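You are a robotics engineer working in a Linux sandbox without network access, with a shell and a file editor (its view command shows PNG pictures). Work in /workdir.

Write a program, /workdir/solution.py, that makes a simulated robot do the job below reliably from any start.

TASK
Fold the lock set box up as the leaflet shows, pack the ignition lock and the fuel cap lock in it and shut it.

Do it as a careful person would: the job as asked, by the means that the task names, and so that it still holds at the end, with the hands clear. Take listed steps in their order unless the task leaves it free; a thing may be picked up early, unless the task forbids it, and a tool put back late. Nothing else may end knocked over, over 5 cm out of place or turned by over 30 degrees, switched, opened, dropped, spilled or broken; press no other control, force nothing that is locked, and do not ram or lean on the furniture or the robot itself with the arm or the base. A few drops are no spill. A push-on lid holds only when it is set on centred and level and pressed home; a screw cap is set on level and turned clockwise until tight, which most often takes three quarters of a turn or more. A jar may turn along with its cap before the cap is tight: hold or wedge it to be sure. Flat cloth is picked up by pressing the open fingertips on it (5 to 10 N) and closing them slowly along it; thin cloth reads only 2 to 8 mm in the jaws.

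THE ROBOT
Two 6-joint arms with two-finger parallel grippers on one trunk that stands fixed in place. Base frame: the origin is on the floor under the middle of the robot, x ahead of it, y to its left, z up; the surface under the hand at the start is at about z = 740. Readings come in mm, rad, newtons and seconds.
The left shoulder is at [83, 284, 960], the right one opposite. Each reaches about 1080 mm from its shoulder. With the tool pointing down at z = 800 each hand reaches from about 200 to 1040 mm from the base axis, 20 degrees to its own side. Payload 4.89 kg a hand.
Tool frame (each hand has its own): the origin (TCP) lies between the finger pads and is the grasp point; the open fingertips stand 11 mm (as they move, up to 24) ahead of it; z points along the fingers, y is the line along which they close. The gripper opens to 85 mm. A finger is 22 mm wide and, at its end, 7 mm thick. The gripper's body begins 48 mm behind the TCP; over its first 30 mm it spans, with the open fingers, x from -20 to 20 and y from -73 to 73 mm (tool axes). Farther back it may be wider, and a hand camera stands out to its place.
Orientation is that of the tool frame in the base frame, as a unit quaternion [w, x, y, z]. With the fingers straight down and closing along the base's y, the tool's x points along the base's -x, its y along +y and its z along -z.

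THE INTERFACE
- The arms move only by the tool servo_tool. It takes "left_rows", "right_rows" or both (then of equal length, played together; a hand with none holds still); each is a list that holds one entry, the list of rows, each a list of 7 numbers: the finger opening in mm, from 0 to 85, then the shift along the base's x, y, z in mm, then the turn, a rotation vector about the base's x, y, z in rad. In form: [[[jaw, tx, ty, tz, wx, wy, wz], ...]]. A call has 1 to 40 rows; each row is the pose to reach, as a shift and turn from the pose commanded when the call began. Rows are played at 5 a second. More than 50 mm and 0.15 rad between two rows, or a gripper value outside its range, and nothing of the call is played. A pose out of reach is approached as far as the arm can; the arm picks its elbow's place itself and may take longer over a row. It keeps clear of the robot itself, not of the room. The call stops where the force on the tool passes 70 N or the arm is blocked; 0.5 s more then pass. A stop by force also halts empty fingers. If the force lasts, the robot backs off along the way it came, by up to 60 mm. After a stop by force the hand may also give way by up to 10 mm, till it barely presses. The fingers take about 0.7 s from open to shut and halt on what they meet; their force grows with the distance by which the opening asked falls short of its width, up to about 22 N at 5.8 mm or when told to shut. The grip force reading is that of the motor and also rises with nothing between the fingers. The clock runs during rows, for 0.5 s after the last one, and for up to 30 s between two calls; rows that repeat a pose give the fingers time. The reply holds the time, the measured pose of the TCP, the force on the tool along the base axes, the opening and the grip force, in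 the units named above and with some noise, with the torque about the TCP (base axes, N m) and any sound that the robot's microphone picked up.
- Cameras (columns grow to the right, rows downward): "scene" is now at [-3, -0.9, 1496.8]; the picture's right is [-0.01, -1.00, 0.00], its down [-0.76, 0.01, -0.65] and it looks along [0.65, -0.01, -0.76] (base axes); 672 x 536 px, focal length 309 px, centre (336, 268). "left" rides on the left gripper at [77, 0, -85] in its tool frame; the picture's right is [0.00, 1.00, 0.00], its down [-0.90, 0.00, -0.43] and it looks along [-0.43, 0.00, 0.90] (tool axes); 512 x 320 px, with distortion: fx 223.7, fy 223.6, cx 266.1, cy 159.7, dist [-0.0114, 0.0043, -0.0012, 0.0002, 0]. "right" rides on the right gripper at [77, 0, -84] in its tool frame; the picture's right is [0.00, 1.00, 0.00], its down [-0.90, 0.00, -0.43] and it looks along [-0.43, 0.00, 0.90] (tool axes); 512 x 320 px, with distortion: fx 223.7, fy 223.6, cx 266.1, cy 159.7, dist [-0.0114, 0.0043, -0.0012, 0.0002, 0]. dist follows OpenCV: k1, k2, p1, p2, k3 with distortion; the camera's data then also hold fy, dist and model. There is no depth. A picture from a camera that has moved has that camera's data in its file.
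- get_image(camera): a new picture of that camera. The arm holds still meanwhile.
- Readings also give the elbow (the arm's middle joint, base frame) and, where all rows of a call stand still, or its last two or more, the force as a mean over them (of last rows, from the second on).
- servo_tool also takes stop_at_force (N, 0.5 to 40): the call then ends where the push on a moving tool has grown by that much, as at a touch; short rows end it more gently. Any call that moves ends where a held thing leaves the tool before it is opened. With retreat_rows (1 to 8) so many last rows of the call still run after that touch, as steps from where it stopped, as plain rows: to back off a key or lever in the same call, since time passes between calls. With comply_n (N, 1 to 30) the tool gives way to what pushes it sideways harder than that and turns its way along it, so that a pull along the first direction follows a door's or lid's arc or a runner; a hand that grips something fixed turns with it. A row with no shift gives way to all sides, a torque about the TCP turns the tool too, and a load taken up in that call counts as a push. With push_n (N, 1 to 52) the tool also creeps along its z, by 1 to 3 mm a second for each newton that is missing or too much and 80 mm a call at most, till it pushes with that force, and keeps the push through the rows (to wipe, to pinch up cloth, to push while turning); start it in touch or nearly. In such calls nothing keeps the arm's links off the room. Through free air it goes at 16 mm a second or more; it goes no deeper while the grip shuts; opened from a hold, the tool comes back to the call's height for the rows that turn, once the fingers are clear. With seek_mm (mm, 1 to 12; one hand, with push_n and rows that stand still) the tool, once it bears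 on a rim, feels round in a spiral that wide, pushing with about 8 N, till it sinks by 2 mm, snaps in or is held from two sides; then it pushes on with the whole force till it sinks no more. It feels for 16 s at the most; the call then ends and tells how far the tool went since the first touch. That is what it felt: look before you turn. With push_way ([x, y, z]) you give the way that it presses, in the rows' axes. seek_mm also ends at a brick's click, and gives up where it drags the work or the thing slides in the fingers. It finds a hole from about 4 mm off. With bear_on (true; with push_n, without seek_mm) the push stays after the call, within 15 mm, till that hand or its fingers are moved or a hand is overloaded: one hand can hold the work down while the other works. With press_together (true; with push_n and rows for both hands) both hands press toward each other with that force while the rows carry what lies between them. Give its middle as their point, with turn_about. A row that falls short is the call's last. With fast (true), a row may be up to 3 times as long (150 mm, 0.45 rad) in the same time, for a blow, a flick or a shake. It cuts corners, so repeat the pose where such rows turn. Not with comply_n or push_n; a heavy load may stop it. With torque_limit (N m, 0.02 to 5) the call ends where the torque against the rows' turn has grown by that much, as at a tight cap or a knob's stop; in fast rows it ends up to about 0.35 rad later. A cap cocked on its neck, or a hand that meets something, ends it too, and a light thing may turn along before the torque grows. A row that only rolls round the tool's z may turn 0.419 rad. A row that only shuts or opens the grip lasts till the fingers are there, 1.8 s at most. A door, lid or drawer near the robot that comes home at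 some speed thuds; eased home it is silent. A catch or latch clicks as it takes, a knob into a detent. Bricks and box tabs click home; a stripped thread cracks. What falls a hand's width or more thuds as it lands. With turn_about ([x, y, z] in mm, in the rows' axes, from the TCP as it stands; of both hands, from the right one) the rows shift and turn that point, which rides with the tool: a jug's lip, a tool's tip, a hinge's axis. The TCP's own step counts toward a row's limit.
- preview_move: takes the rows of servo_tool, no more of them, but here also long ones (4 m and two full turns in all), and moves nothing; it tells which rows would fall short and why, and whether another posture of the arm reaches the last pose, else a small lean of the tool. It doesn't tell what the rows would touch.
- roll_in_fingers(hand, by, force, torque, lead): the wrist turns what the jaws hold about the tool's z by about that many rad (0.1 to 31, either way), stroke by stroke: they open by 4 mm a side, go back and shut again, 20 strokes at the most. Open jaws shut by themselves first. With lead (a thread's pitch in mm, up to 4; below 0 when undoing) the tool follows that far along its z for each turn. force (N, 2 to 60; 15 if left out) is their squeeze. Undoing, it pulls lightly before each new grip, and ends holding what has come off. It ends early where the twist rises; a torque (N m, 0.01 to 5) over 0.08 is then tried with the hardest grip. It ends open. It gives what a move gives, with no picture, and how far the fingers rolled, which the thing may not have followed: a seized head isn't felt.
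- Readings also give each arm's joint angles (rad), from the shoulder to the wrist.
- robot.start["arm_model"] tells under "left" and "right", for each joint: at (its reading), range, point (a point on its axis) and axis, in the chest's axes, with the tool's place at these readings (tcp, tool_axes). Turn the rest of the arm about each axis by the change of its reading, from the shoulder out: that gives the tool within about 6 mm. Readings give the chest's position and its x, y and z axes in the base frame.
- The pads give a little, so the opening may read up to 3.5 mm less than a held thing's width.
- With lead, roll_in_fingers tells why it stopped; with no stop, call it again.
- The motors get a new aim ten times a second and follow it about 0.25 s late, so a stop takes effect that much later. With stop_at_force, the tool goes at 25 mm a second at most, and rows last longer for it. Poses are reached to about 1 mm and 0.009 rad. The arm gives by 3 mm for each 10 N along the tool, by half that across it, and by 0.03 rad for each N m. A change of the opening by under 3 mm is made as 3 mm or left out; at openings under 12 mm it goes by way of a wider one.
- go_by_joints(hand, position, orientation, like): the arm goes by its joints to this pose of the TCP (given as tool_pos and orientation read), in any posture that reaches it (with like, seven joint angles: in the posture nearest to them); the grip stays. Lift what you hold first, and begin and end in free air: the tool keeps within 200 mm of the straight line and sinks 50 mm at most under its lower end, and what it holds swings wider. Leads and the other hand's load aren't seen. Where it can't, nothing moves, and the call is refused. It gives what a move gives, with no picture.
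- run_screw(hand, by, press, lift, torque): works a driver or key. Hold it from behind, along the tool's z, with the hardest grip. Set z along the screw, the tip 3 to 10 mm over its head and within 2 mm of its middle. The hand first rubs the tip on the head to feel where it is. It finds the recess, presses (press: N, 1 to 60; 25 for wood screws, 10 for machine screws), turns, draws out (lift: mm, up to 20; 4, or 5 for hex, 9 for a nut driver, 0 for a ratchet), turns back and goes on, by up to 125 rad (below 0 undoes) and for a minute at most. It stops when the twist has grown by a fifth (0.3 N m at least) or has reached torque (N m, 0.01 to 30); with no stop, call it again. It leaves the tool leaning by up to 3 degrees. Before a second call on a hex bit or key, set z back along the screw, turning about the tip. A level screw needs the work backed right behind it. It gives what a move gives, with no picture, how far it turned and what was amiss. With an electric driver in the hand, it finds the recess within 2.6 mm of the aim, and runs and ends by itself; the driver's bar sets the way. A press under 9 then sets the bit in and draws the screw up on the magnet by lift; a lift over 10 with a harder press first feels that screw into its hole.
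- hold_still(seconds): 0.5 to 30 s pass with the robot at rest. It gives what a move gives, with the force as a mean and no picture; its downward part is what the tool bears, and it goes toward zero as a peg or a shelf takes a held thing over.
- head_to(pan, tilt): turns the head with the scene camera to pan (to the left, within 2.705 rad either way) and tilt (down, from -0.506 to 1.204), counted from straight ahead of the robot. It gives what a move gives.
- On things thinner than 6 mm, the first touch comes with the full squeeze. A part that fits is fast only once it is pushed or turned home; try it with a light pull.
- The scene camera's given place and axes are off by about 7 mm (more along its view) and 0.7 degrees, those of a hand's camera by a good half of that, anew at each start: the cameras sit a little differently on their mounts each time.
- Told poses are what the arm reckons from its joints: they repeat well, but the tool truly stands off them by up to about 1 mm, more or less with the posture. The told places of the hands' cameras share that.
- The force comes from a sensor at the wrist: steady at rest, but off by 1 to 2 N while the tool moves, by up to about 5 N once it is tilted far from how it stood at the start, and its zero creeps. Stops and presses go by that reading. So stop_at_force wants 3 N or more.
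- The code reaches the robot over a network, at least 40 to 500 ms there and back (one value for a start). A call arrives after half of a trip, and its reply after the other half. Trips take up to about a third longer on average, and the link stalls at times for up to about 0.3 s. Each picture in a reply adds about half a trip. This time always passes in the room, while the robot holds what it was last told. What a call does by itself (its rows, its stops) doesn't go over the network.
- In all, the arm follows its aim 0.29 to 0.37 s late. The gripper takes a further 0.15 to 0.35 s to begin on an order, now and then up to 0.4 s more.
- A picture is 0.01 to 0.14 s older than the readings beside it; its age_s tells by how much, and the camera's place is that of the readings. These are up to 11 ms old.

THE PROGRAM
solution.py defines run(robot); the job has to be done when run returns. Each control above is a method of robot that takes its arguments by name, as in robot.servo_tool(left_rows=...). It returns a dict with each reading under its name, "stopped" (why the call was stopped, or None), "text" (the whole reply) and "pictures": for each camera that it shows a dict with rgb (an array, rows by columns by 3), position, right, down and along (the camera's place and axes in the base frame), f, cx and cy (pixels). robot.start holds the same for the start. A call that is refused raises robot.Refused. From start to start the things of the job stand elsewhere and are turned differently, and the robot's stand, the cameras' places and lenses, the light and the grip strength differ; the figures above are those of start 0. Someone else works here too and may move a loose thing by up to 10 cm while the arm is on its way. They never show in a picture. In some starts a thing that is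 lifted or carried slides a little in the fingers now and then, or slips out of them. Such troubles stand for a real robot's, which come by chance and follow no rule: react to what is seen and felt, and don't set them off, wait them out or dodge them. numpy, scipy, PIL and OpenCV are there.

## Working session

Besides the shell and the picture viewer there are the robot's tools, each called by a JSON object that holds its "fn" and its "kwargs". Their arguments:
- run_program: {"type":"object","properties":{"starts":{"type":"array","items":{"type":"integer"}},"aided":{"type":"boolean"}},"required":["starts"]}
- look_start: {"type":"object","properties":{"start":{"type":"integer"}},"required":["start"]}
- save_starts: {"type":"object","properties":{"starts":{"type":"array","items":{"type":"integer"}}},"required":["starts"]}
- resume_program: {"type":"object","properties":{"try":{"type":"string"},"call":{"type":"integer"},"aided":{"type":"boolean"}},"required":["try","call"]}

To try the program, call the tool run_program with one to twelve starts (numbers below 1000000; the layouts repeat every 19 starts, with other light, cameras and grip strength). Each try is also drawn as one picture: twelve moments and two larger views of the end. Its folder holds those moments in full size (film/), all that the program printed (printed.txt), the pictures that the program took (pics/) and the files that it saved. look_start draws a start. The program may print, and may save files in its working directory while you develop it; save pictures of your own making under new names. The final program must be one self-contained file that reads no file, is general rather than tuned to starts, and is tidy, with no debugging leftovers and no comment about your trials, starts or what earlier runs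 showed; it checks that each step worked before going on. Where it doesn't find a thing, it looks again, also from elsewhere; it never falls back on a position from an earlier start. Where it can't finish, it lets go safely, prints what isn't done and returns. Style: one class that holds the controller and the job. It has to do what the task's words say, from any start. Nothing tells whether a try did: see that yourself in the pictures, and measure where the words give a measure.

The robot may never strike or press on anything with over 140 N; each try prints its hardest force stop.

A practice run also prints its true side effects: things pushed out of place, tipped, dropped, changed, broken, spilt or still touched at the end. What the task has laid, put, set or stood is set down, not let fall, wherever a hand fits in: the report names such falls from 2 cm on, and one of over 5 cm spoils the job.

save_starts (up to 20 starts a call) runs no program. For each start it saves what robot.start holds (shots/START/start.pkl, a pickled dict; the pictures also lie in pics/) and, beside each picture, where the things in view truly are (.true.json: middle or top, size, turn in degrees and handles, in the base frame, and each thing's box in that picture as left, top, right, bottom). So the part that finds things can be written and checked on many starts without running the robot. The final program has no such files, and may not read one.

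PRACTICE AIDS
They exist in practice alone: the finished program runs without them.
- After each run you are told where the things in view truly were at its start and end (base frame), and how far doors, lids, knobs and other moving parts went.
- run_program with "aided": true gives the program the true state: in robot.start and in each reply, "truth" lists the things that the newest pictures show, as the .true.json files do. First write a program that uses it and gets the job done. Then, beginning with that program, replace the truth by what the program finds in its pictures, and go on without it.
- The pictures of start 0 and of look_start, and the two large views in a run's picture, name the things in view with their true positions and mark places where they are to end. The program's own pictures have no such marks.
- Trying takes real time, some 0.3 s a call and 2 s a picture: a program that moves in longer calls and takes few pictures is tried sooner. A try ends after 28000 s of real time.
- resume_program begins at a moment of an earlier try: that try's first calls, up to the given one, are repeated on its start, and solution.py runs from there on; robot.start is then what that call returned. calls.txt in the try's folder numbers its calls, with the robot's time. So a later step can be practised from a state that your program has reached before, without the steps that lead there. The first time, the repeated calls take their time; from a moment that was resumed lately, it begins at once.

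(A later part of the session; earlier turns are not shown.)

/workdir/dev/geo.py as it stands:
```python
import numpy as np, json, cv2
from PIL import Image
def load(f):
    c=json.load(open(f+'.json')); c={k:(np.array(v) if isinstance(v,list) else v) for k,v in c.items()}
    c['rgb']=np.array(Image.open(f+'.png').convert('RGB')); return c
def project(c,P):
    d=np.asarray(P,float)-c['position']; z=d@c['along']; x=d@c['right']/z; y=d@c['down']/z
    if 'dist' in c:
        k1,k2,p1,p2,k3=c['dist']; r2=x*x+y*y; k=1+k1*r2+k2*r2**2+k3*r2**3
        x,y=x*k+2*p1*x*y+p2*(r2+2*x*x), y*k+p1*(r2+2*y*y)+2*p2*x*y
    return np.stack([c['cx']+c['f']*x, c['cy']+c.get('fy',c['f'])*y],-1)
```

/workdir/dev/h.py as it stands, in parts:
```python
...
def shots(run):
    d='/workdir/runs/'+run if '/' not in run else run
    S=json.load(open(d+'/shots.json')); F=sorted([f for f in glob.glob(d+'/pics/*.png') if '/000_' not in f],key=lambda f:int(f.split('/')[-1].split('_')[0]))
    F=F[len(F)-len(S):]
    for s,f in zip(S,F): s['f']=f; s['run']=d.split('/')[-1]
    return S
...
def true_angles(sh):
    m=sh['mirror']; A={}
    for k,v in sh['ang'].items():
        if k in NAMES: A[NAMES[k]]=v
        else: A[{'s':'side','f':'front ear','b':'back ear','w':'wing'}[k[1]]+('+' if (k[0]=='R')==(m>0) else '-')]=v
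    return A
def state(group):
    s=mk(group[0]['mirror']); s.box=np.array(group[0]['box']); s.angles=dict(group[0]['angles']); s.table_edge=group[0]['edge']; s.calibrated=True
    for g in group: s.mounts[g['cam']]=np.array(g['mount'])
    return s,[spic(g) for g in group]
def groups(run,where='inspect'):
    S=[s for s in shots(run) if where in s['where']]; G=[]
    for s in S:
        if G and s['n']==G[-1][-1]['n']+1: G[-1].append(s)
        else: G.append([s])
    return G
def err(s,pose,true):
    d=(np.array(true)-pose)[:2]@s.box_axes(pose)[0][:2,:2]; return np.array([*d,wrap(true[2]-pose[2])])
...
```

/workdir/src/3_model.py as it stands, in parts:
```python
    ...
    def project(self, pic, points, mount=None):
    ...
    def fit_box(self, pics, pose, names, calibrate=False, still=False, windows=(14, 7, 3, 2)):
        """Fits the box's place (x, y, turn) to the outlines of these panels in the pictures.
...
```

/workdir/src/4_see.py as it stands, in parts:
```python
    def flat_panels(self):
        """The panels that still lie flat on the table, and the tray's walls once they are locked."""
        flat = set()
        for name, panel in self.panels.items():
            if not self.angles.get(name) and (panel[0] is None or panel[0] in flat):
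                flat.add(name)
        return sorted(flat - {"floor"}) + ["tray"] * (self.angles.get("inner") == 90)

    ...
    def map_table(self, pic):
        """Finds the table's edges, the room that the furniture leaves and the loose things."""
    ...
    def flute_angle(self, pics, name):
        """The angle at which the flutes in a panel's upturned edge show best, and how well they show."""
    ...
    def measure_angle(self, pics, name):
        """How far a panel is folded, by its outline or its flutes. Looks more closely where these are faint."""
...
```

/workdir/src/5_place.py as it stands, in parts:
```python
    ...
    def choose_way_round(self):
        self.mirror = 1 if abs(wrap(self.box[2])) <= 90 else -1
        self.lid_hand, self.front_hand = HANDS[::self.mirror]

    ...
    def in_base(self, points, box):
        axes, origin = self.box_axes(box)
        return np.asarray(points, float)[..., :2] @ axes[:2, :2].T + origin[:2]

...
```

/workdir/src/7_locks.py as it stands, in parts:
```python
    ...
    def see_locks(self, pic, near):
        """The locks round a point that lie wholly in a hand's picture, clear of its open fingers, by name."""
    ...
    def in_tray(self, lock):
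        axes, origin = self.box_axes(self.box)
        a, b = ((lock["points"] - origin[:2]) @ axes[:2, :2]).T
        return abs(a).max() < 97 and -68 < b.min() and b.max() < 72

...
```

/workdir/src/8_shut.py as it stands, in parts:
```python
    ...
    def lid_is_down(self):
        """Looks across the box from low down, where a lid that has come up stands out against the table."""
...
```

View /workdir/v/a.png

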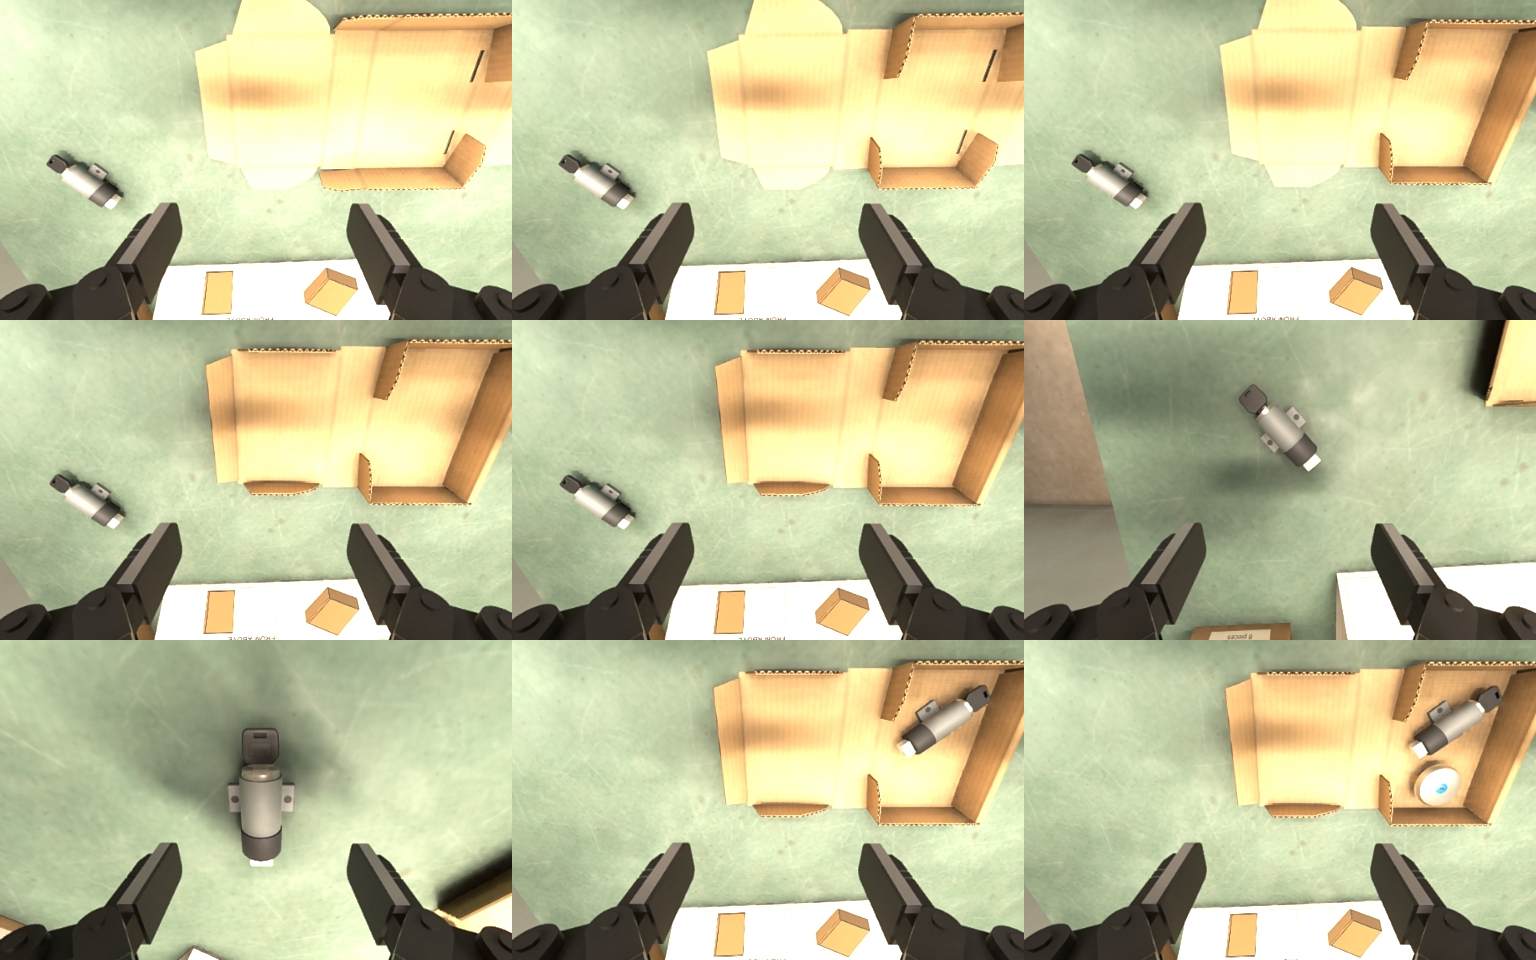

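```bash
cd /workdir && cat > dev/t9.py <<'E'
exec(open('/workdir/dev/h.py').read())
# all vision under changed exposure: t9.py LEVEL RUN...
def level(f):
    im=np.float32(Image.open(f).convert('RGB'))[:200]; r,g,b=np.moveaxis(im,-1,0); m=(g>r+4)&(g>b)&(g>40); return np.median(g[m])
def gains(run,L):
    S=shots(run); out={}
    for cam in('left','right','scene'):
        F=[x['f'] for x in S if x['cam']==cam and ('look_at_box' in x['where'] or cam=='scene')][:3]
        out[cam]=1 if not L else L*(0.78 if cam=='scene' else 1)/np.mean([level(f) for f in F])
    return out
def st(group,K):
    s,P=state(group)
    for p in P: p['rgb']=np.uint8(np.clip(p['rgb']*K[p['name']],0,255))
    return s,P
if __name__=='__main__':
  L=float(sys.argv[1])
  for run in sum([sorted(glob.glob('/workdir/runs/'+a)) for a in sys.argv[2:]],[]):
    K=gains(run,L); S=shots(run); o=run.split('/')[-1][:15].ljust(16)
    C=[x for x in S if 'calibrate' in x['where']][-6:]; s,P=st(C,K); ref={x['cam']:np.array(x['mount']) for x in S}
    pose,ag=s.fit_box(P,s.box,list(s.panels),calibrate=True); mounts=dict(s.mounts)
    o+=f" cal {ag:.2f} {abs(err(s,pose,C[0]['true'])).max():.1f} insp"
    A=[];E=[];FL=[]
    for g in groups(run):
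        if len(g)!=2 or g[0]['true'] is None or 'locate_box' in g[0]['where']: continue
        s,P=st(g,K); s.mounts.update(left=mounts['left'],right=mounts['right'])
        pose,ag=s.fit_box(P,s.box,s.flat_panels(),windows=(10,5,3,2)); A.append(ag); E.append(abs(err(s,pose,g[0]['true'])).max())
        if 'fold_until_done' in g[0]['where']:
            s.box=pose; T=true_angles(g[1]); a=s.angles
            names=['wing-','wing+','flap'] if 'flap' in a else ['back ear+','back ear-'] if 'back ear+' in a else ['front ear+','front ear-'] if 'front ear+' in a else ['side+','side-']
            for n in names:
                if n not in T: continue
                if n=='flap': FL.append((s.measure_angle(P,n)-T[n],1))
                else: an,sc=s.flute_angle(P,n); FL.append((an-T[n],sc))
    FL=np.array(FL); o+=f" {min(A):.2f} {max(E):.1f} ang {FL[:,0].min():.0f}..{FL[:,0].max():.0f} sc {FL[:,1].min():.2f}"
    for sh in S:
        w=' '.join(sh['where'])
        if sh['true'] is None or sh['edge'] is None or not sh['where']: continue
        if 'slide_blank' in w: continue
        s,(p,)=st([sh],K); s.box=np.array(sh['true'])
        if sh['cam']=='scene':
            if sh['n']<5: continue
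            s.map_table(p)
            for k,t in sh['locks'].items():
                d=min([np.linalg.norm(b['middle']-t['centre'][:2]) for b in s.loose]+[999])
                if d>16 and np.linalg.norm(np.array(t['centre'][:2])-s.box[:2])>100: o+=f" SCENE{sh['n']}{k[:3]}{d:.0f}"
            if len(s.loose)>2: o+=f" EXTRA{sh['n']}"
            if abs(s.table_edge-sh['edge'])>4: o+=f" EDGE{sh['n']}"
        elif 'lid_is_down' in w:
            s.look_from=lambda x:[p]; s.stand_aside=lambda *a:0; s.front_hand=s.lid_hand='left'; s.box=np.array(sh['box'])
            if not s.lid_is_down(): o+=' LID'
        elif 'examine' in w or 'grasp' in w:
            c=[(np.linalg.norm(s.project(p,np.array(t['centre']))-[266,110]),k) for k,t in sh['locks'].items()]
            if not c or min(c)[0]>100: continue
            k=min(c)[1]; c=np.array(sh['locks'][k]['centre'][:2]); f=s.see_locks(p,c)
            d=np.linalg.norm(f[k]['middle']-c) if k in f else 999
            if d>8: o+=f" {'EX' if 'examine' in w else 'GR'}{sh['n']}{k[:3]}{d:.0f}"
    for g in groups(run):
        if 'pack_locks' not in g[0]['where'] or len(g)!=2: continue
        s,P=st(g,K); s.choose_way_round(); seen={}
        for p in sorted(P,key=lambda p:p['name']==s.front_hand): seen.update(s.see_locks(p,s.in_base((0,50),s.box)))
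        ins={k for k,v in seen.items() if s.in_tray(v)}; tr={k for k,t in g[1]['locks'].items() if np.linalg.norm(np.array(t['centre'][:2])-s.box[:2])<70}
        if ins!=tr: o+=f" TRAY{g[0]['n']}{[k[:3] for k in ins]}{[k[:3] for k in tr]}"
    print(o,flush=True)
E
python3 - <<'E'
exec(open('/workdir/dev/t9.py').read().split("if __name__")[0])
H=[];Sc=[]
for d in sorted(glob.glob('/workdir/runs/05[0146]*')):
    for cam in('left','right'): H.append(level(sorted(glob.glob(f'{d}/pics/*{cam}.png'))[1]))
    Sc.append(level(sorted(glob.glob(f'{d}/pics/*scene.png'))[1]))
print(np.sort(H).astype(int)); print(np.sort(Sc).astype(int))
print(level('/workdir/runs/057_start828010/pics/036_right.png'))
E
(time python3 dev/t9.py 0 '053*' '049*190[0-4]') 2>&1 & python3 dev/t9.py 220 '053*' '049*190[0-4]' > v/o2.txt 2>&1; wait; cat v/o2.txt
```

```text
[ 98 101 102 102 103 103 104 105 105 105 105 106 106 107 107 108 109 109 110 110 111 111 111 112 113 113 115 116 118 118 119 119 119 119 119 119 120 120 121 121 121 122 123 124 124 124 124 125 126
 127 127 127 128 129 129 130 131 132 132 133 133 134 134 135 135 135 136 136 137 138 139 139 140 140 140 141 141 143 144 145 147 148 148 150 151 152 154 154 156 158 160 166 174 184 196 199]
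[ 73  83  93  93  95  95  96  98  99  99 100 101 101 101 102 103 105 105 105 105 106 108 109 110 110 111 111 111 112 113 113 115 116 119 121 123 123 123 123 128 129 131 132 134 138 140 145 155]
220.0
053_start110230  cal 0.85 0.9 insp 0.88 1.0 ang -5..1 sc 0.14
053_start155192  cal 0.92 1.6 insp 0.94 1.6 ang -4..0 sc 0.15
053_start225836  cal 0.91 0.4 insp 0.85 0.7 ang -4..0 sc 0.15 GR237ign999 GR249ign999 GR278ign999 GR290ign999
053_start529629  cal 0.87 1.2 insp 0.88 1.6 ang -6..-1 sc 0.05
053_start763675  cal 0.88 0.9 insp 0.89 1.2 ang -6..-1 sc 0.10
049_start1900    cal 0.88 1.2 insp 0.92 1.8 ang -5..1 sc 0.13
049_start1901    cal 0.93 1.6 insp 0.92 1.7 ang -5..-1 sc 0.13 SCENE45ign17
049_start1902    cal 0.88 0.8 insp 0.84 1.0 ang -6..-1 sc 0.07 GR19fue9
049_start1904    cal 0.88 0.9 insp 0.86 1.2 ang -6..-1 sc 0.10

real	0m30.515s
user	0m28.231s
sys	0m1.823s
053_start110230  cal 0.15 0.4 insp 0.13 8.7 ang -7..13 sc 0.08 EXTRA217 TRAY233['fue', 'ign']['ign']
053_start155192  cal 0.17 2.0 insp 0.11 2.1 ang -3..2 sc 0.13 EXTRA194 EXTRA214 TRAY190['ign'][]
053_start225836  cal 0.54 0.4 insp 0.29 1.3 ang -5..2 sc 0.19 EXTRA215 EXTRA232 GR237ign999 EXTRA244 GR249ign999 EXTRA256 EXTRA273 GR278ign999 EXTRA285 GR290ign999 EXTRA305 TRAY211['ign'][] TRAY301['fue', 'ign']['ign']
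053_start529629  cal 0.45 0.5 insp 0.16 2.4 ang -6..2 sc 0.04 EXTRA208 EXTRA228
053_start763675  cal 0.08 1.4 insp 0.22 0.7 ang -4..1 sc 0.08 EXTRA203 EXTRA223 TRAY199['ign'][] TRAY219['fue', 'ign']['ign']
049_start1900    cal 0.13 1.4 insp 0.11 2.6 ang -9..3 sc 0.11 EXTRA192 EXTRA212 TRAY188['ign'][]
049_start1901    cal 0.55 1.7 insp 0.34 1.7 ang -8..-0 sc 0.09 EXTRA31 SCENE45ign17 EXTRA212 EXTRA232 TRAY208['ign'][]
049_start1902    cal 0.46 1.0 insp 0.40 2.0 ang -5..5 sc 0.06 GR19fue9 EXTRA227 EXTRA247 TRAY223['ign'][] TRAY243['fue', 'ign']['ign']
049_start1904    cal 0.23 0.6 insp 0.13 1.4 ang -8..4 sc 0.07 EXTRA217 TRAY193['ign'][]
```

```bash
cd /workdir && python3 - <<'E'
exec(open('/workdir/dev/t9.py').read().split("if __name__")[0])
R=[]
for d in sorted(glob.glob('/workdir/runs/05[0146]*')):
    for cam in('left','right'):
        im=np.float32(Image.open(sorted(glob.glob(f'{d}/pics/*{cam}.png'))[1]).convert('RGB'))[:200]; r,g,b=np.moveaxis(cv2.GaussianBlur(im,(0,0),2),-1,0)
        m=ndimage.binary_erosion((r>g)&(r-b>.15*r)&(r>90),iterations=4)&(r<250)
        t=ndimage.binary_erosion((g>r+4)&(g>b-3)&(g>40),iterations=4)
        if m.sum()>2000: R.append([*np.percentile((r/g)[m],[5,50]),*np.percentile((g/b)[m],[5,50]),np.median((r/g)[t]),np.median((g/b)[t])])
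print(np.percentile(R,[0,5,50,95,100],axis=0))
E
grep -nE "grasp|carry|lower|examine" runs/053_start225836/log.txt | sed -n '12,80p' | cut -c1-220 | sed -E 's/(Lb|Rb|Lf|Rf|Ls|Rs|F|I|T|Lw|Rw|Fl)=-?[0-9]+ ?//g; s/box\([^)]*\)//'
```

```text
[[1.01 1.07 1.21 1.24 0.77 1.04]
 [1.08 1.12 1.23 1.29 0.8  1.08]
 [1.15 1.17 1.35 1.38 0.85 1.16]
 [1.22 1.24 1.43 1.48 0.91 1.23]
 [1.25 1.27 1.5  1.54 0.93 1.27]]
280:222 grasp:1057<pack_locks F[159.5 -319.7 10.9]f[0 -1 0]w54  ign[820 -387 757] fue[744 324 756]
281:223 grasp:1058<pack_locks F[160.4 -319.8 7.7]f[0 -1 0]w29  ign[820 -387 757] fue[744 324 756]
282:224 grasp:1059<pack_locks F[160.4 -319.8 7.7]f[0 -1 -1]w29  ign[820 -387 757] fue[744 324 756]
283:225 carry:1074<transfer F[65.2 -158.5 71.1]f[0 -1 0]w0  ign[738 -244 757] fue[744 324 756] STOP stopped in row 11 (right hand): the held thin
299:236 grasp:1052<pack_locks F[76.7 -175.9 75. ]f[0 -1 0]w85  ign[738 -244 757] fue[744 324 756]
300:237 grasp:1053<pack_locks PIC right  ign[738 -244 757] fue[744 324 756]
302:238 grasp:1063<pack_locks F[76.3 -176. 118.2]f[0 -1 0]w54  ign[738 -244 757] fue[744 324 756]
317:248 grasp:1052<pack_locks F[76.7 -176.5 74.7]f[0 -1 -1]w85  ign[738 -244 757] fue[744 324 756]
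318:249 grasp:1053<pack_locks PIC right  ign[738 -244 757] fue[744 324 756]
320:250 grasp:1063<pack_locks F[76.5 -176.4 118.3]f[0 -1 -1]w54  ign[738 -244 757] fue[744 324 756]
335:260 grasp:1052<pack_locks F[75.9 -176.6 74.6]f[0 -1 0]w85  ign[738 -244 757] fue[744 324 756]
336:261 grasp:1053<pack_locks PIC right  ign[738 -244 757] fue[744 324 756]
338:262 grasp:1056<pack_locks F[75.8 -176.6 65.4]f[0 0 0]w54  ign[738 -244 757] fue[744 324 756]
339:263 grasp:1057<pack_locks F[75.7 -176.3 11.3]f[0 -1 0]w54  ign[738 -244 757] fue[744 324 756]
340:264 grasp:1058<pack_locks F[75.9 -176.4 8.3]f[0 -1 1]w30  ign[737 -243 757] fue[744 324 756]
341:265 grasp:1059<pack_locks F[75.9 -176.4 8.3]f[0 -1 1]w30  ign[737 -243 757] fue[744 324 756]
342:266 carry:1074<transfer F[49.3 -131.3 73.8]f[0 0 0]w0  ign[741 -227 757] fue[744 324 756] STOP stopped in row 5 (right hand): the held thing 
358:277 grasp:1052<pack_locks F[79.2 -158.7 74.4]f[1 -1 0]w85  ign[741 -227 757] fue[744 324 756]
359:278 grasp:1053<pack_locks PIC right  ign[741 -227 757] fue[744 324 756]
361:279 grasp:1063<pack_locks F[78.9 -158.7 117.7]f[0 0 0]w54  ign[741 -227 757] fue[744 324 756]
376:289 grasp:1052<pack_locks F[78.9 -159.5 75. ]f[0 -1 0]w85  ign[741 -227 757] fue[744 324 756]
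377:290 grasp:1053<pack_locks PIC right  ign[741 -227 757] fue[744 324 756]
379:291 grasp:1056<pack_locks F[78.9 -159.5 65.7]f[0 -1 0]w54  ign[741 -227 757] fue[744 324 756]
380:292 grasp:1057<pack_locks F[78.9 -159.6 11.4]f[-1 -1 0]w54  ign[741 -227 757] fue[744 324 756]
381:293 grasp:1058<pack_locks F[79. -159.6 8. ]f[0 -1 0]w29  ign[740 -226 757] fue[744 324 756]
382:294 grasp:1059<pack_locks F[79. -159.6 8. ]f[0 -1 1]w29  ign[740 -226 757] fue[744 324 756]
383:295 carry:1074<transfer F[-30. 3.5 74. ]f[0 0 -2]w29  ign[632 -62 823] fue[744 324 756]
384:296 lower:1080<transfer F[-30.1 3.6 11.1]f[1 -1 -2]w29  ign[632 -62 760] fue[744 324 756] STOP stopped in row 18 (right hand): the force on t
402:309 grasp:1052<pack_locks L[80.8 389.7 70.7]f[1 0 0]w85  ign[632 -62 760] fue[744 324 756]
403:310 grasp:1053<pack_locks PIC left  ign[632 -62 760] fue[744 324 756]
405:311 grasp:1056<pack_locks L[80.8 389.6 68.9]f[1 0 0]w80  ign[632 -62 760] fue[744 324 756]
406:312 grasp:1057<pack_locks L[81. 389.6 15.5]f[1 0 0]w80  ign[632 -62 760] fue[744 324 756]
407:313 grasp:1058<pack_locks L[81. 389.6 8.8]f[1 0 0]w57  ign[632 -62 760] fue[744 323 756]
408:314 grasp:1059<pack_locks L[81. 389.6 8.8]f[1 0 0]w57  ign[632 -62 760] fue[744 323 756]
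409:315 carry:1074<transfer L[46.5 1.3 73.9]f[1 0 -1]w56  ign[632 -62 760] fue[707 -65 821]
410:316 lower:1080<transfer L[46.9 1.7 12.1]f[0 0 -1]w56  ign[632 -62 760] fue[708 -64 759] STOP stopped in row 18 (left hand): the force on the 
```

```bash
cd /workdir && ./mk final && cmp solution.py dev/final_v4.py && echo same && wc -l solution.py && cat mk && ls runs | tail -30
```

```text
1298 solution.py
same
1298 solution.py
#!/bin/bash
cd /workdir; if [ "$1" = final ]; then cat src/[0-9]*.py > solution.py; else cat src/[0-9]*.py dev/devlog.py $1 > solution.py; fi; python3 -m py_compile solution.py && wc -l solution.py
053_start155192
053_start225836
053_start529629
053_start763675
054_start267920
054_start274472
054_start600619
054_start601298
054_start617813
054_start630405
054_start670351
054_start675414
054_start735021
054_start769399
054_start802498
054_start822308
055_start822308
056_start150909
056_start155210
056_start214556
056_start269835
056_start415780
056_start531295
056_start594073
056_start708772
056_start779431
056_start828010
056_start901460
056_start90148
057_start828010
```

```bash
cd /workdir && cat src/1_head.py src/2_motion.py src/3_model.py
```

```text
"""Folds the lock set box, packs the ignition lock and the fuel cap lock in it and shuts it.

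Lengths are in mm, forces in N and angles in degrees. Most poses are given in the box's frame:
the origin lies on the table under the middle of the floor panel, a runs across the box, away
from the robot, b runs toward the lid and z up. The frame is mirrored when the lid lies to the
robot's right, so that one set of moves serves both ways round.
"""
import itertools
import re

import cv2
import numpy as np
from scipy import ndimage
from scipy.optimize import least_squares
from scipy.spatial.transform import Rotation

HANDS = ("left", "right")
Y, Z = np.eye(3)[1:]
FINGERS_DOWN = np.diag([-1.0, 1.0, -1.0])
CAMERA_ON_TOOL = np.array([77.0, 0.0, -85.0])
MOUNT_SPREAD = {"scene": [5, 5, 8, 0.6, 0.6, 0.6], **{hand: [3, 3, 4, 0.35, 0.35, 0.35] for hand in HANDS}}
WRIST = 242.0
UPRIGHT_REACH = 900.0
HEAD_POSES = [(0, 0.85), (0.3, 0.75), (-0.3, 0.95)]
TABLE_Z = 740.0
CARD = 3.0

# The map of the table: cells of MAP_CELL mm, rows along the base's x and columns along its y.
MAP_CELL = 3.0
MAP = np.stack(np.meshgrid(np.arange(270, 1170, MAP_CELL), np.arange(-780, 780, MAP_CELL), indexing="ij"), -1)

# For each lock: the width at which it is gripped, the radius of a circle round it, its places
# in the tray and the hand's azimuth when it is set down there.
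LOCKS = {
    "ignition lock": {"width": 30, "radius": 55, "places": [(-30, 3), (30, 3)], "azimuth": 230},
    "fuel cap lock": {"width": 56, "radius": 28, "azimuth": 180,
                      "places": [(47, 2), (-52, 2), (56, -18), (56, 20), (-56, -18), (-56, 20)]},
}

# The part of the table that the box and the fingers need while the box is folded.
WORK_AREA = [(-30, -225), (30, -225), (100, -180), (172, -130), (172, 130), (160, 235), (80, 295), (25, 335),
             (-25, 335), (-80, 295), (-160, 235), (-172, 130), (-172, -130), (-100, -180)]

# Pairs of opposite edges by which two fingertips can slide the flat blank: a point and its outward normal.
BLANK_GRIPS = [(((0, -170), (0, -1)), ((0, 284.5), (0, 1)))] + [
    (((-140, b), (-1, 0)), ((140, b), (1, 0))) for b in (40, 0, -40)]

# The flat blank: for each panel its parent, a point on its crease, the way in which it leaves
# the crease and its outline. Panels ending in + or - come as a mirrored pair.
MIDDLE_PANELS = {
    "floor": (None, (0, 0), (0, 1), [(91.5, -69), (91.5, 69)]),
    "front": ("floor", (0, -69), (0, -1), [(93, -117), (93, -69)]),
    "rim": ("front", (0, -117), (0, -1), [(89, -124), (89, -117)]),
    "inner": ("rim", (0, -124), (0, -1),
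              [(33, -170), (36, -173.3), (66, -173.3), (69, -170), (86.3, -170), (89, -124)]),
    "back": ("floor", (0, 69), (0, 1), [(93, 69), (93, 117)]),
    "lid": ("back", (0, 117), (0, 1), [(87, 117), (87, 245)]),
    "flap": ("lid", (0, 245), (0, 1), [(82.5, 245), (71, 284.5)]),
}
PAIRED_PANELS = {
    "side": ("floor", (91.5, 0), (1, 0), [(91.5, -65.6), (140, -65.6), (140, 65.6), (91.5, 65.6)]),
    "front ear": ("side", (0, -65.6), (0, -1),
                  [(94.5, -65.6), (94.5, -125.7), (128.5, -125.7), (138, -105), (138, -65.6)]),
    "back ear": ("side", (0, 65.6), (0, 1), [(94.5, 65.6), (138, 65.6), (138, 101.5), (128.5, 122), (94.5, 122)]),
    "wing": ("lid", (87, 0), (1, 0),
             [(87, 124), (98, 126.5), (110, 137.5), (119, 151), (127.2, 168), (127.2, 223.5), (87, 239)]),
}

# The stretch of each paired panel's cut edge that shows the card's flutes: its a, and its b from and to.
FLUTED_EDGES = {"side": (140, -60, 60), "front ear": (138, -105, -67), "back ear": (138, 67, 102),
                "wing": (127.2, 168, 223)}
FLUTE_PITCH = 7.7

# The outer top edge of the tray once its walls are locked.
TRAY_TOP = [(-93.8, -71, 47), (93.8, -71, 47), (93.8, 64, 47), (-93.8, 64, 47)]


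def sin(deg):
    return np.sin(np.radians(deg))


def cos(deg):
    return np.cos(np.radians(deg))


def wrap(deg, period=360):
    return (deg + period / 2) % period - period / 2


def turn(axis, deg):
    return Rotation.from_rotvec(np.asarray(axis, float) * np.radians(deg)).as_matrix()


def rotvec(matrix):
    return Rotation.from_matrix(matrix).as_rotvec()


def tool(camera=180, lean=0, toward=0):
    """Fingers down, the camera on the side of azimuth `camera`, the hand leaning `toward` an azimuth."""
    return turn([-sin(toward), cos(toward), 0], lean) @ turn(Z, camera - 180) @ FINGERS_DOWN


def signs(names):
    """On which sides of the box the paired panels among these lie."""
    return [1 if name.endswith("+") else -1 for name in names if name[-1] in "+-"]


def finger_length(opening):
    """How far the fingertips stand ahead of the TCP."""
    return np.sqrt(57.5 ** 2 - (opening / 2 - 5.5) ** 2) - 33.2


class LockSetPacker:
    """The controller of both arms and the job. A step that cannot be done raises RuntimeError."""

    def __init__(self, robot):
        self.robot = robot
        self.reply = robot.start
        self.sounds = ""
        self.rise = {hand: 0.0 for hand in HANDS}
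        self.aim = {hand: self.measured(hand) for hand in HANDS}
        self.shoulders = {hand: self.shoulder(hand) for hand in HANDS}
        self.mounts = {camera: np.zeros(6) for camera in ("scene",) + HANDS}
        self.calibrated = False
        self.mirror, self.front_hand, self.lid_hand = 1, "right", "left"
        self.box = np.array([700.0, 0.0, 0.0])
        self.angles = {}
        self.table_edge = self.clearance = self.floor_room = None
        self.loose = []
        self.build_model()

    # ------------------------------------------------------------------ readings

    def call(self, name, **arguments):
        reply = getattr(self.robot, name)(**arguments)
        if "left_tool_pos" in reply:
            self.reply = reply
        self.sounds += " ".join(re.findall(r"heard: (.*)", reply["text"]))
        return reply

    def picture(self, camera):
        pic = dict(self.call("get_image", camera=camera)["pictures"][camera], name=camera)
        pic["position"] = pic["position"] - Z * self.rise.get(camera, 0.0)
        return pic

    def shoulder(self, hand):
        """Where the arm's first, upright axis stands."""
        start = self.robot.start
        point = np.array(start["arm_model"][hand]["point"][0])
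        return (start["chest position"] + point @ np.array(start["chest axes"]))[:2]

    def measured(self, hand):
        w, x, y, z = self.reply[hand + "_orientation"]
        return (np.array(self.reply[hand + "_tool_pos"]) - Z * self.rise[hand],
                Rotation.from_quat([x, y, z, w]).as_matrix(), float(np.clip(self.opening(hand), 0, 85)))

    def opening(self, hand):
        return self.reply[hand + "_gripper_width"]

    def force(self, hand):
        """The force on the tool in the box's frame."""
        force = self.reply.get(hand + "_mean force", self.reply[hand + "_contact_force"])
        return np.array(force) @ self.box_axes(self.box)[0]

    def tip(self, hand, edge=(0, 0, 0)):
        """Where the fingertips are in the box's frame; `edge` is a point beside their middle."""
        position, matrix, opening = self.measured(hand)
        axes, origin = self.box_axes(self.box)
        return (position + matrix @ [edge[0], edge[1] * self.mirror, edge[2] + finger_length(opening)] - origin) @ axes

    # ------------------------------------------------------------------ moving

    def at(self, point, matrix, jaw=0, edge=(0, 0, 0), box=None):
        """The pose (TCP, axes, opening) that puts the fingertips at a point of the box's frame."""
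        axes, origin = self.box_axes(self.box if box is None else box)
        matrix = axes @ matrix @ np.diag([1, self.mirror, 1])
        offset = [edge[0], edge[1] * self.mirror, edge[2] + finger_length(jaw)]
        return origin + axes @ np.asarray(point, float) - matrix @ offset, matrix, jaw

    def reach_lean(self, hand, point, height=0):
        """The turn that leans a hand toward its shoulder as far as it takes to reach this high over a point."""
        way = self.shoulders[hand] - point[:2]
        far = np.linalg.norm(way)
        beyond = far - UPRIGHT_REACH + height ** 2 / 1600
        return turn([-way[1] / far, way[0] / far, 0], np.clip(beyond / 4.5, 0, 28))

    def move(self, paths, step=40, holding=False, **limits):
        """Takes each hand in `paths` through its poses, in rows of `step` mm at most.

        Returns False if the move ended early at a touch that was asked for, or because what the
        hand was `holding` left it."""
        rows = {hand: [self.aim[hand]] for hand in paths}
        for goals in zip(*paths.values()):
            legs = [(rows[hand], *rows[hand][-1][:2], *goal) for hand, goal in zip(paths, goals)]
            count = int(max(max(np.linalg.norm(p1 - p0) / step, np.linalg.norm(rotvec(r1 @ r0.T)) / 0.13)
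                            for _, p0, r0, p1, r1, _ in legs)) + 1
            for row, p0, r0, p1, r1, jaw in legs:
                spin = np.degrees(rotvec(r1 @ r0.T))
                row += [(p0 + (p1 - p0) * t, turn(spin, t) @ r0, jaw) for t in np.arange(1, count + 1) / count]
        done, total, restarts = 1, len(next(iter(rows.values()))), 0
        both = {hand: rows.get(hand, [self.aim[hand]] * total) for hand in HANDS}
        while done < total:
            batch = {hand: [[float(jaw), *(p - self.aim[hand][0]).tolist(), *rotvec(r @ self.aim[hand][1].T).tolist()]
                            for p, r, jaw in rows[hand][done:done + 40]] for hand in rows}
            count = min(next((i for i, row in enumerate(part) if np.linalg.norm(row[4:]) > 2.6), len(part))
                        for part in batch.values())
            reply = self.call("servo_tool", **{hand + "_rows": [batch[hand][:count]] for hand in rows}, **limits)
            stopped = reply["stopped"]
            if not stopped:
                done += count
                for hand in rows:
                    self.aim[hand] = rows[hand][done - 1]
                    if hand + " hand out of reach" in reply["text"]:
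                        self.settle_aim(hand)
                continue
            # After a stop both hands count from where they stand, so a hand that was pressing has to press anew.
            rows = both
            self.aim = {hand: self.measured(hand)[:2] + rows[hand][done][2:] for hand in HANDS}
            # Card that slides off a finger is also told as a thing leaving the tool.
            lost = "left the tool" in stopped
            if holding if lost else "stop_at_force" in limits:
                return False
            restarts += 1
            if not lost or restarts > 8:
                raise RuntimeError("a move was stopped: " + stopped)
            row = re.search(r"row (\d+)", stopped)
            done += max(int(row.group(1)) - 1, 0) if row else 0
        return True

    def settle_aim(self, hand):
        """Counts from where a free hand stands if it has not come to the pose it was sent to."""
        if np.linalg.norm(self.measured(hand)[0] - self.aim[hand][0]) > 2:
            self.aim[hand] = self.measured(hand)[:2] + self.aim[hand][2:]

    def go(self, hand, *poses, **options):
        return self.move({hand: poses}, **options)

    def shift(self, hand, by=(0, 0, 0), jaw=None, **options):
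        position, matrix, opening = self.aim[hand]
        position = position + self.box_axes(self.box)[0] @ np.asarray(by, float)
        return self.go(hand, (position, matrix, opening if jaw is None else jaw), **options)

    def wait(self, seconds):
        self.call("hold_still", seconds=seconds)

    def lifted(self, hand, height):
        """The hand's pose, raised if need be until the fingertips are this high over the table."""
        position, matrix, jaw = self.aim[hand]
        return position + Z * max(height - self.tip(hand)[2], 0), matrix, jaw

    def release(self, hand, by=11):
        """Opens the fingers by so much and draws them up."""
        self.shift(hand, jaw=min(self.opening(hand) + by, 85))
        self.go(hand, self.lifted(hand, 110))
        self.settle_aim(hand)

    def aside(self, hand):
        return np.array([480.0, np.sign(self.shoulders[hand][1]) * 500, TABLE_Z + 360]), FINGERS_DOWN, 85

    def stand_aside(self, *hands):
        self.move({hand: [self.lifted(hand, 150), self.aside(hand)] for hand in hands or HANDS}, step=48)

    def view_pose(self, hand, point, height, camera=180, lean=0):
        """The pose from which the hand's camera, `height` over the table, has this point in clear view."""
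        matrix = tool(camera, lean, camera + 180)
        for _ in range(2):
            sight = matrix @ [-sin(12), 0, cos(12)]
            position = np.array([*point[:2], TABLE_Z]) + sight * height / sight[2] - matrix @ CAMERA_ON_TOOL
            pose = position, matrix, 85
            matrix = self.reach_lean(hand, position - WRIST * matrix[:, 2], height - 60) @ matrix
        return pose

    def look_from(self, poses):
        """Brings the hands to these poses, lets them settle and takes a picture with each."""
        self.move({hand: [self.lifted(hand, 100), pose, pose, pose] for hand, pose in poses.items()})
        pics = [self.picture(hand) for hand in poses]
        for hand in HANDS:
            self.settle_aim(hand)
        return pics

    def look_down(self, hand, point, height):
        """One hand's picture of a point on the table, with the other hand out of the way."""
        self.stand_aside(*[other for other in HANDS if other != hand])
        return self.look_from({hand: self.view_pose(hand, point, height, lean=8)})[0]

    def hand_for(self, point):
        return min(HANDS, key=lambda hand: np.linalg.norm(point - self.shoulders[hand]))

    # ------------------------------------------------------------------ model of the box

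    def build_model(self):
        """Sets up the panels, a map of which panel lies where, and points along the cut edges."""
        self.panels = {}
        for name, (parent, point, way, half) in MIDDLE_PANELS.items():
            self.panels[name] = (parent, point, way, half + [(-u, v) for u, v in half[::-1]])
        for name, (parent, point, way, outline) in PAIRED_PANELS.items():
            for s, tag in ((1, "+"), (-1, "-")):
                self.panels[name + tag] = (parent + tag * (parent in PAIRED_PANELS), (s * point[0], point[1]),
                                           (s * way[0], way[1]), [(s * u, v) for u, v in outline[::s]])
        self.panel_map = np.zeros((1200, 1200), np.uint8)
        for k, panel in enumerate(self.panels.values()):
            cv2.fillPoly(self.panel_map, [np.int32((np.array(panel[3]) + 300) * 32)], k + 1, shift=4)
        self.edges = {}
        for name, outline in [(name, panel[3]) for name, panel in self.panels.items()] + [("tray", TRAY_TOP)]:
            corners = np.array([(*corner, 0)[:3] for corner in outline], float)
            points, outward = [], []
            for p, q in zip(corners, np.roll(corners, -1, 0)):
                length = np.linalg.norm(q - p)
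                count = int(length / 4.5)
                points += [p + (q - p) * (i + 1) / (count + 1) for i in range(count)]
                outward += [np.cross(q - p, Z) / length] * count
            points, outward = np.array(points), np.array(outward)
            cut = outward[:, 1] < 0.5 if name == "tray" else self.panel_at(points + 1.2 * outward) == 0
            self.edges[name] = points[cut], outward[cut]

    def panel_at(self, points):
        cells = np.clip(np.nan_to_num((points[..., :2] + 300) * 2 + 0.5), 0, 1199).astype(int)
        return self.panel_map[cells[..., 1], cells[..., 0]]

    def box_axes(self, pose):
        return turn(Z, pose[2]) @ np.diag([self.mirror, 1.0, 1.0]), np.array([pose[0], pose[1], TABLE_Z])

    def panel_frames(self, pose, angles):
        """For each panel the map from the flat blank's middle plane to the base frame."""
        axes, origin = self.box_axes(pose)
        frames = {}
        for name, (parent, point, way, _) in self.panels.items():
            matrix, shift = frames.get(parent, (axes, origin + Z * CARD / 2))
            if angles.get(name):
                bend, point = turn([way[1], -way[0], 0], angles[name]), np.array([*point, 0.0])
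                matrix, shift = matrix @ bend, shift + matrix @ (point - bend @ point)
            frames[name] = matrix, shift
        return frames

    def cast(self, frames, eye, rays):
        """The number of the first panel on each ray (0 for none) and how far along the ray it lies."""
        first, nearest = np.zeros(rays.shape[:-1], int), np.full(rays.shape[:-1], np.inf)
        for k, (matrix, shift) in enumerate(frames.values()):
            start, ways = (eye - shift) @ matrix, rays @ matrix
            far = -start[2] / np.where(abs(ways[..., 2]) < 1e-9, 1e-9, ways[..., 2])
            hit = (self.panel_at(start + ways * far[..., None]) == k + 1) & (far > 0) & (far < nearest)
            first[hit], nearest[hit] = k + 1, far[hit]
        return first, nearest

    # ------------------------------------------------------------------ cameras

    def camera_frame(self, pic, mount=None):
        """The camera's axes and place, corrected for how it sits on its mount."""
        mount = self.mounts[pic["name"]] if mount is None else mount
        axes = np.column_stack([pic["right"], pic["down"], pic["along"]])
        return axes @ turn(mount[3:], 1), pic["position"] + axes @ mount[:3]

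    def project(self, pic, points, mount=None):
        axes, eye = self.camera_frame(pic, mount)
        seen = (points - eye) @ axes
        depth = np.maximum(seen[..., 2], 1.0)
        x, y = np.clip(seen[..., 0] / depth, -2, 2), np.clip(seen[..., 1] / depth, -2, 2)
        k1, k2, p1, p2, k3 = pic.get("dist", np.zeros(5))
        r2 = x * x + y * y
        k = 1 + r2 * (k1 + r2 * (k2 + r2 * k3))
        x, y = x * k + 2 * p1 * x * y + p2 * (r2 + 2 * x * x), y * k + p1 * (r2 + 2 * y * y) + 2 * p2 * x * y
        return np.stack([pic["cx"] + pic["f"] * x, pic["cy"] + pic.get("fy", pic["f"]) * y], -1)

    def rays(self, pic, pixels):
        lens = np.array([[pic["f"], 0, pic["cx"]], [0, pic.get("fy", pic["f"]), pic["cy"]], [0, 0, 1]])
        flat = cv2.undistortPoints(np.float64(pixels).reshape(-1, 1, 2), lens, np.float64(pic.get("dist", np.zeros(5))))
        return np.pad(flat[:, 0], ((0, 0), (0, 1)), constant_values=1) @ self.camera_frame(pic)[0].T

    @staticmethod
    def sample(pic, pixels):
        """The colours at these pixels; black outside the picture."""
        pixels = np.float32(pixels)
        return cv2.remap(np.float32(pic["rgb"]), pixels[..., 0], pixels[..., 1], cv2.INTER_LINEAR)

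    @staticmethod
    def is_card(rgb):
        r, g, b = np.moveaxis(rgb, -1, 0)
        return (r - b > 0.12 * r + 5) & (r > 0.96 * g)

    # ------------------------------------------------------------------ finding the box

    def edge_points(self, frames, eye, names):
        """Points on the cut edges as they show from this eye, and the edges' directions."""
        points, along = [], []
        for name in names:
            (matrix, shift), (flat, outward) = frames.get(name, frames["floor"]), self.edges[name]
            to_eye = (eye - shift) @ matrix - flat
            face = np.sign(to_eye[:, 2]) * (np.sum(to_eye * outward, 1) < 0)
            points.append((flat + np.outer(face, Z) * CARD / 2) @ matrix.T + shift)
            along.append(np.cross(Z, outward) @ matrix.T)
        return np.vstack(points), np.vstack(along)

    def match_outline(self, pic, frames, names, window):
        """Finds the box's outline in a picture within `window` mm of where it is expected.

        Gives which edge points were found, their pixels, their normals in the picture and how
        many should have been in view."""
        eye = self.camera_frame(pic)[1]
        points, along = self.edge_points(frames, eye, names)
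        pixels = self.project(pic, points)
        normal = (self.project(pic, points + along) - pixels)[:, ::-1] * [1, -1]
        normal /= np.linalg.norm(normal, axis=1, keepdims=True) + 1e-9
        scale = pic["f"] / np.median(np.linalg.norm(points - eye, axis=1))
        gap = 1.5 + 2.5 * scale
        behind, ahead = (self.cast(frames, eye, self.rays(pic, pixels + s * gap * normal))[0] > 0 for s in (-1, 1))
        normal[ahead] *= -1
        reach = int(np.ceil(2 + window * scale))
        steps = np.arange(-reach - 3, reach + 3.1, 0.5)
        colours = self.sample(pic, pixels[:, None] + steps[:, None] * normal[:, None])
        brightness = colours.max(-1)
        shown = (behind != ahead) & (brightness[:, len(steps) // 2 - 4:len(steps) // 2 + 5].max(1) > 45)
        slope = -ndimage.gaussian_filter1d(colours @ [2.0, -1.0, -1.0], 1.6, axis=1, order=1)
        card = self.is_card(colours)
        allowed = card[:, :-12] & (brightness[:, 12:] > 35) & (brightness.min(1, keepdims=True) > 0)
        best = 6 + np.argmax(slope[:, 6:-6] * allowed, 1)
        rows = np.arange(len(best))
        before, peak, after = (slope[rows, best + k] for k in (-1, 0, 1))
        found = shown & allowed[rows, best - 6] & (peak > 4) & (peak >= before) & (peak >= after)
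        offset = steps[best] + 0.25 * (before - after) / np.minimum(before - 2 * peak + after, -1e-6)
        return found, (pixels + offset[:, None] * normal)[found], normal[found], int(shown.sum())

    def fit_box(self, pics, pose, names, calibrate=False, still=False, windows=(14, 7, 3, 2)):
        """Fits the box's place (x, y, turn) to the outlines of these panels in the pictures.

        With `calibrate` the cameras' mounts are fitted too, with `still` only they. Gives the place
        and the share of the outline that agrees with it."""
        cameras = sorted({pic["name"] for pic in pics}) if calibrate else []
        spread = np.concatenate([[1e-3 if still else 1e3] * 3] + [MOUNT_SPREAD[name] for name in cameras])
        expected = np.concatenate([pose, np.zeros(6 * len(cameras))])
        x = np.concatenate([pose] + [self.mounts[name] for name in cameras])
        for window in windows:
            frames = self.panel_frames(x[:3], self.angles)
            matches = [self.match_outline(pic, frames, names, window) for pic in pics]
            if sum(len(match[1]) for match in matches) < 15:
                return np.array(pose, float), 0.0
            axes, origin = self.box_axes(x[:3])
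            local = [(self.edge_points(frames, self.camera_frame(pic)[1], names)[0][match[0]] - origin) @ axes
                     for pic, match in zip(pics, matches)]

            def errors(x):
                axes, origin = self.box_axes(x[:3])
                mounts = dict(zip(cameras, x[3:].reshape(-1, 6)))
                return np.concatenate([
                    np.sum((self.project(pic, points @ axes.T + origin, mounts.get(pic["name"])) - pixels) * normal, 1)
                    for pic, points, (_, pixels, normal, _) in zip(pics, local, matches)])

            for _ in range(3):
                weight = 1 / np.sqrt(1 + (errors(x) / (0.25 * window)) ** 2)
                x = least_squares(lambda x: np.r_[errors(x) * weight, (x - expected) / spread], x, method="lm").x
            self.mounts.update(zip(cameras, x[3:].reshape(-1, 6)))
        return x[:3], np.sum(abs(errors(x)) < 1.5) / max(sum(match[3] for match in matches), 30)
```

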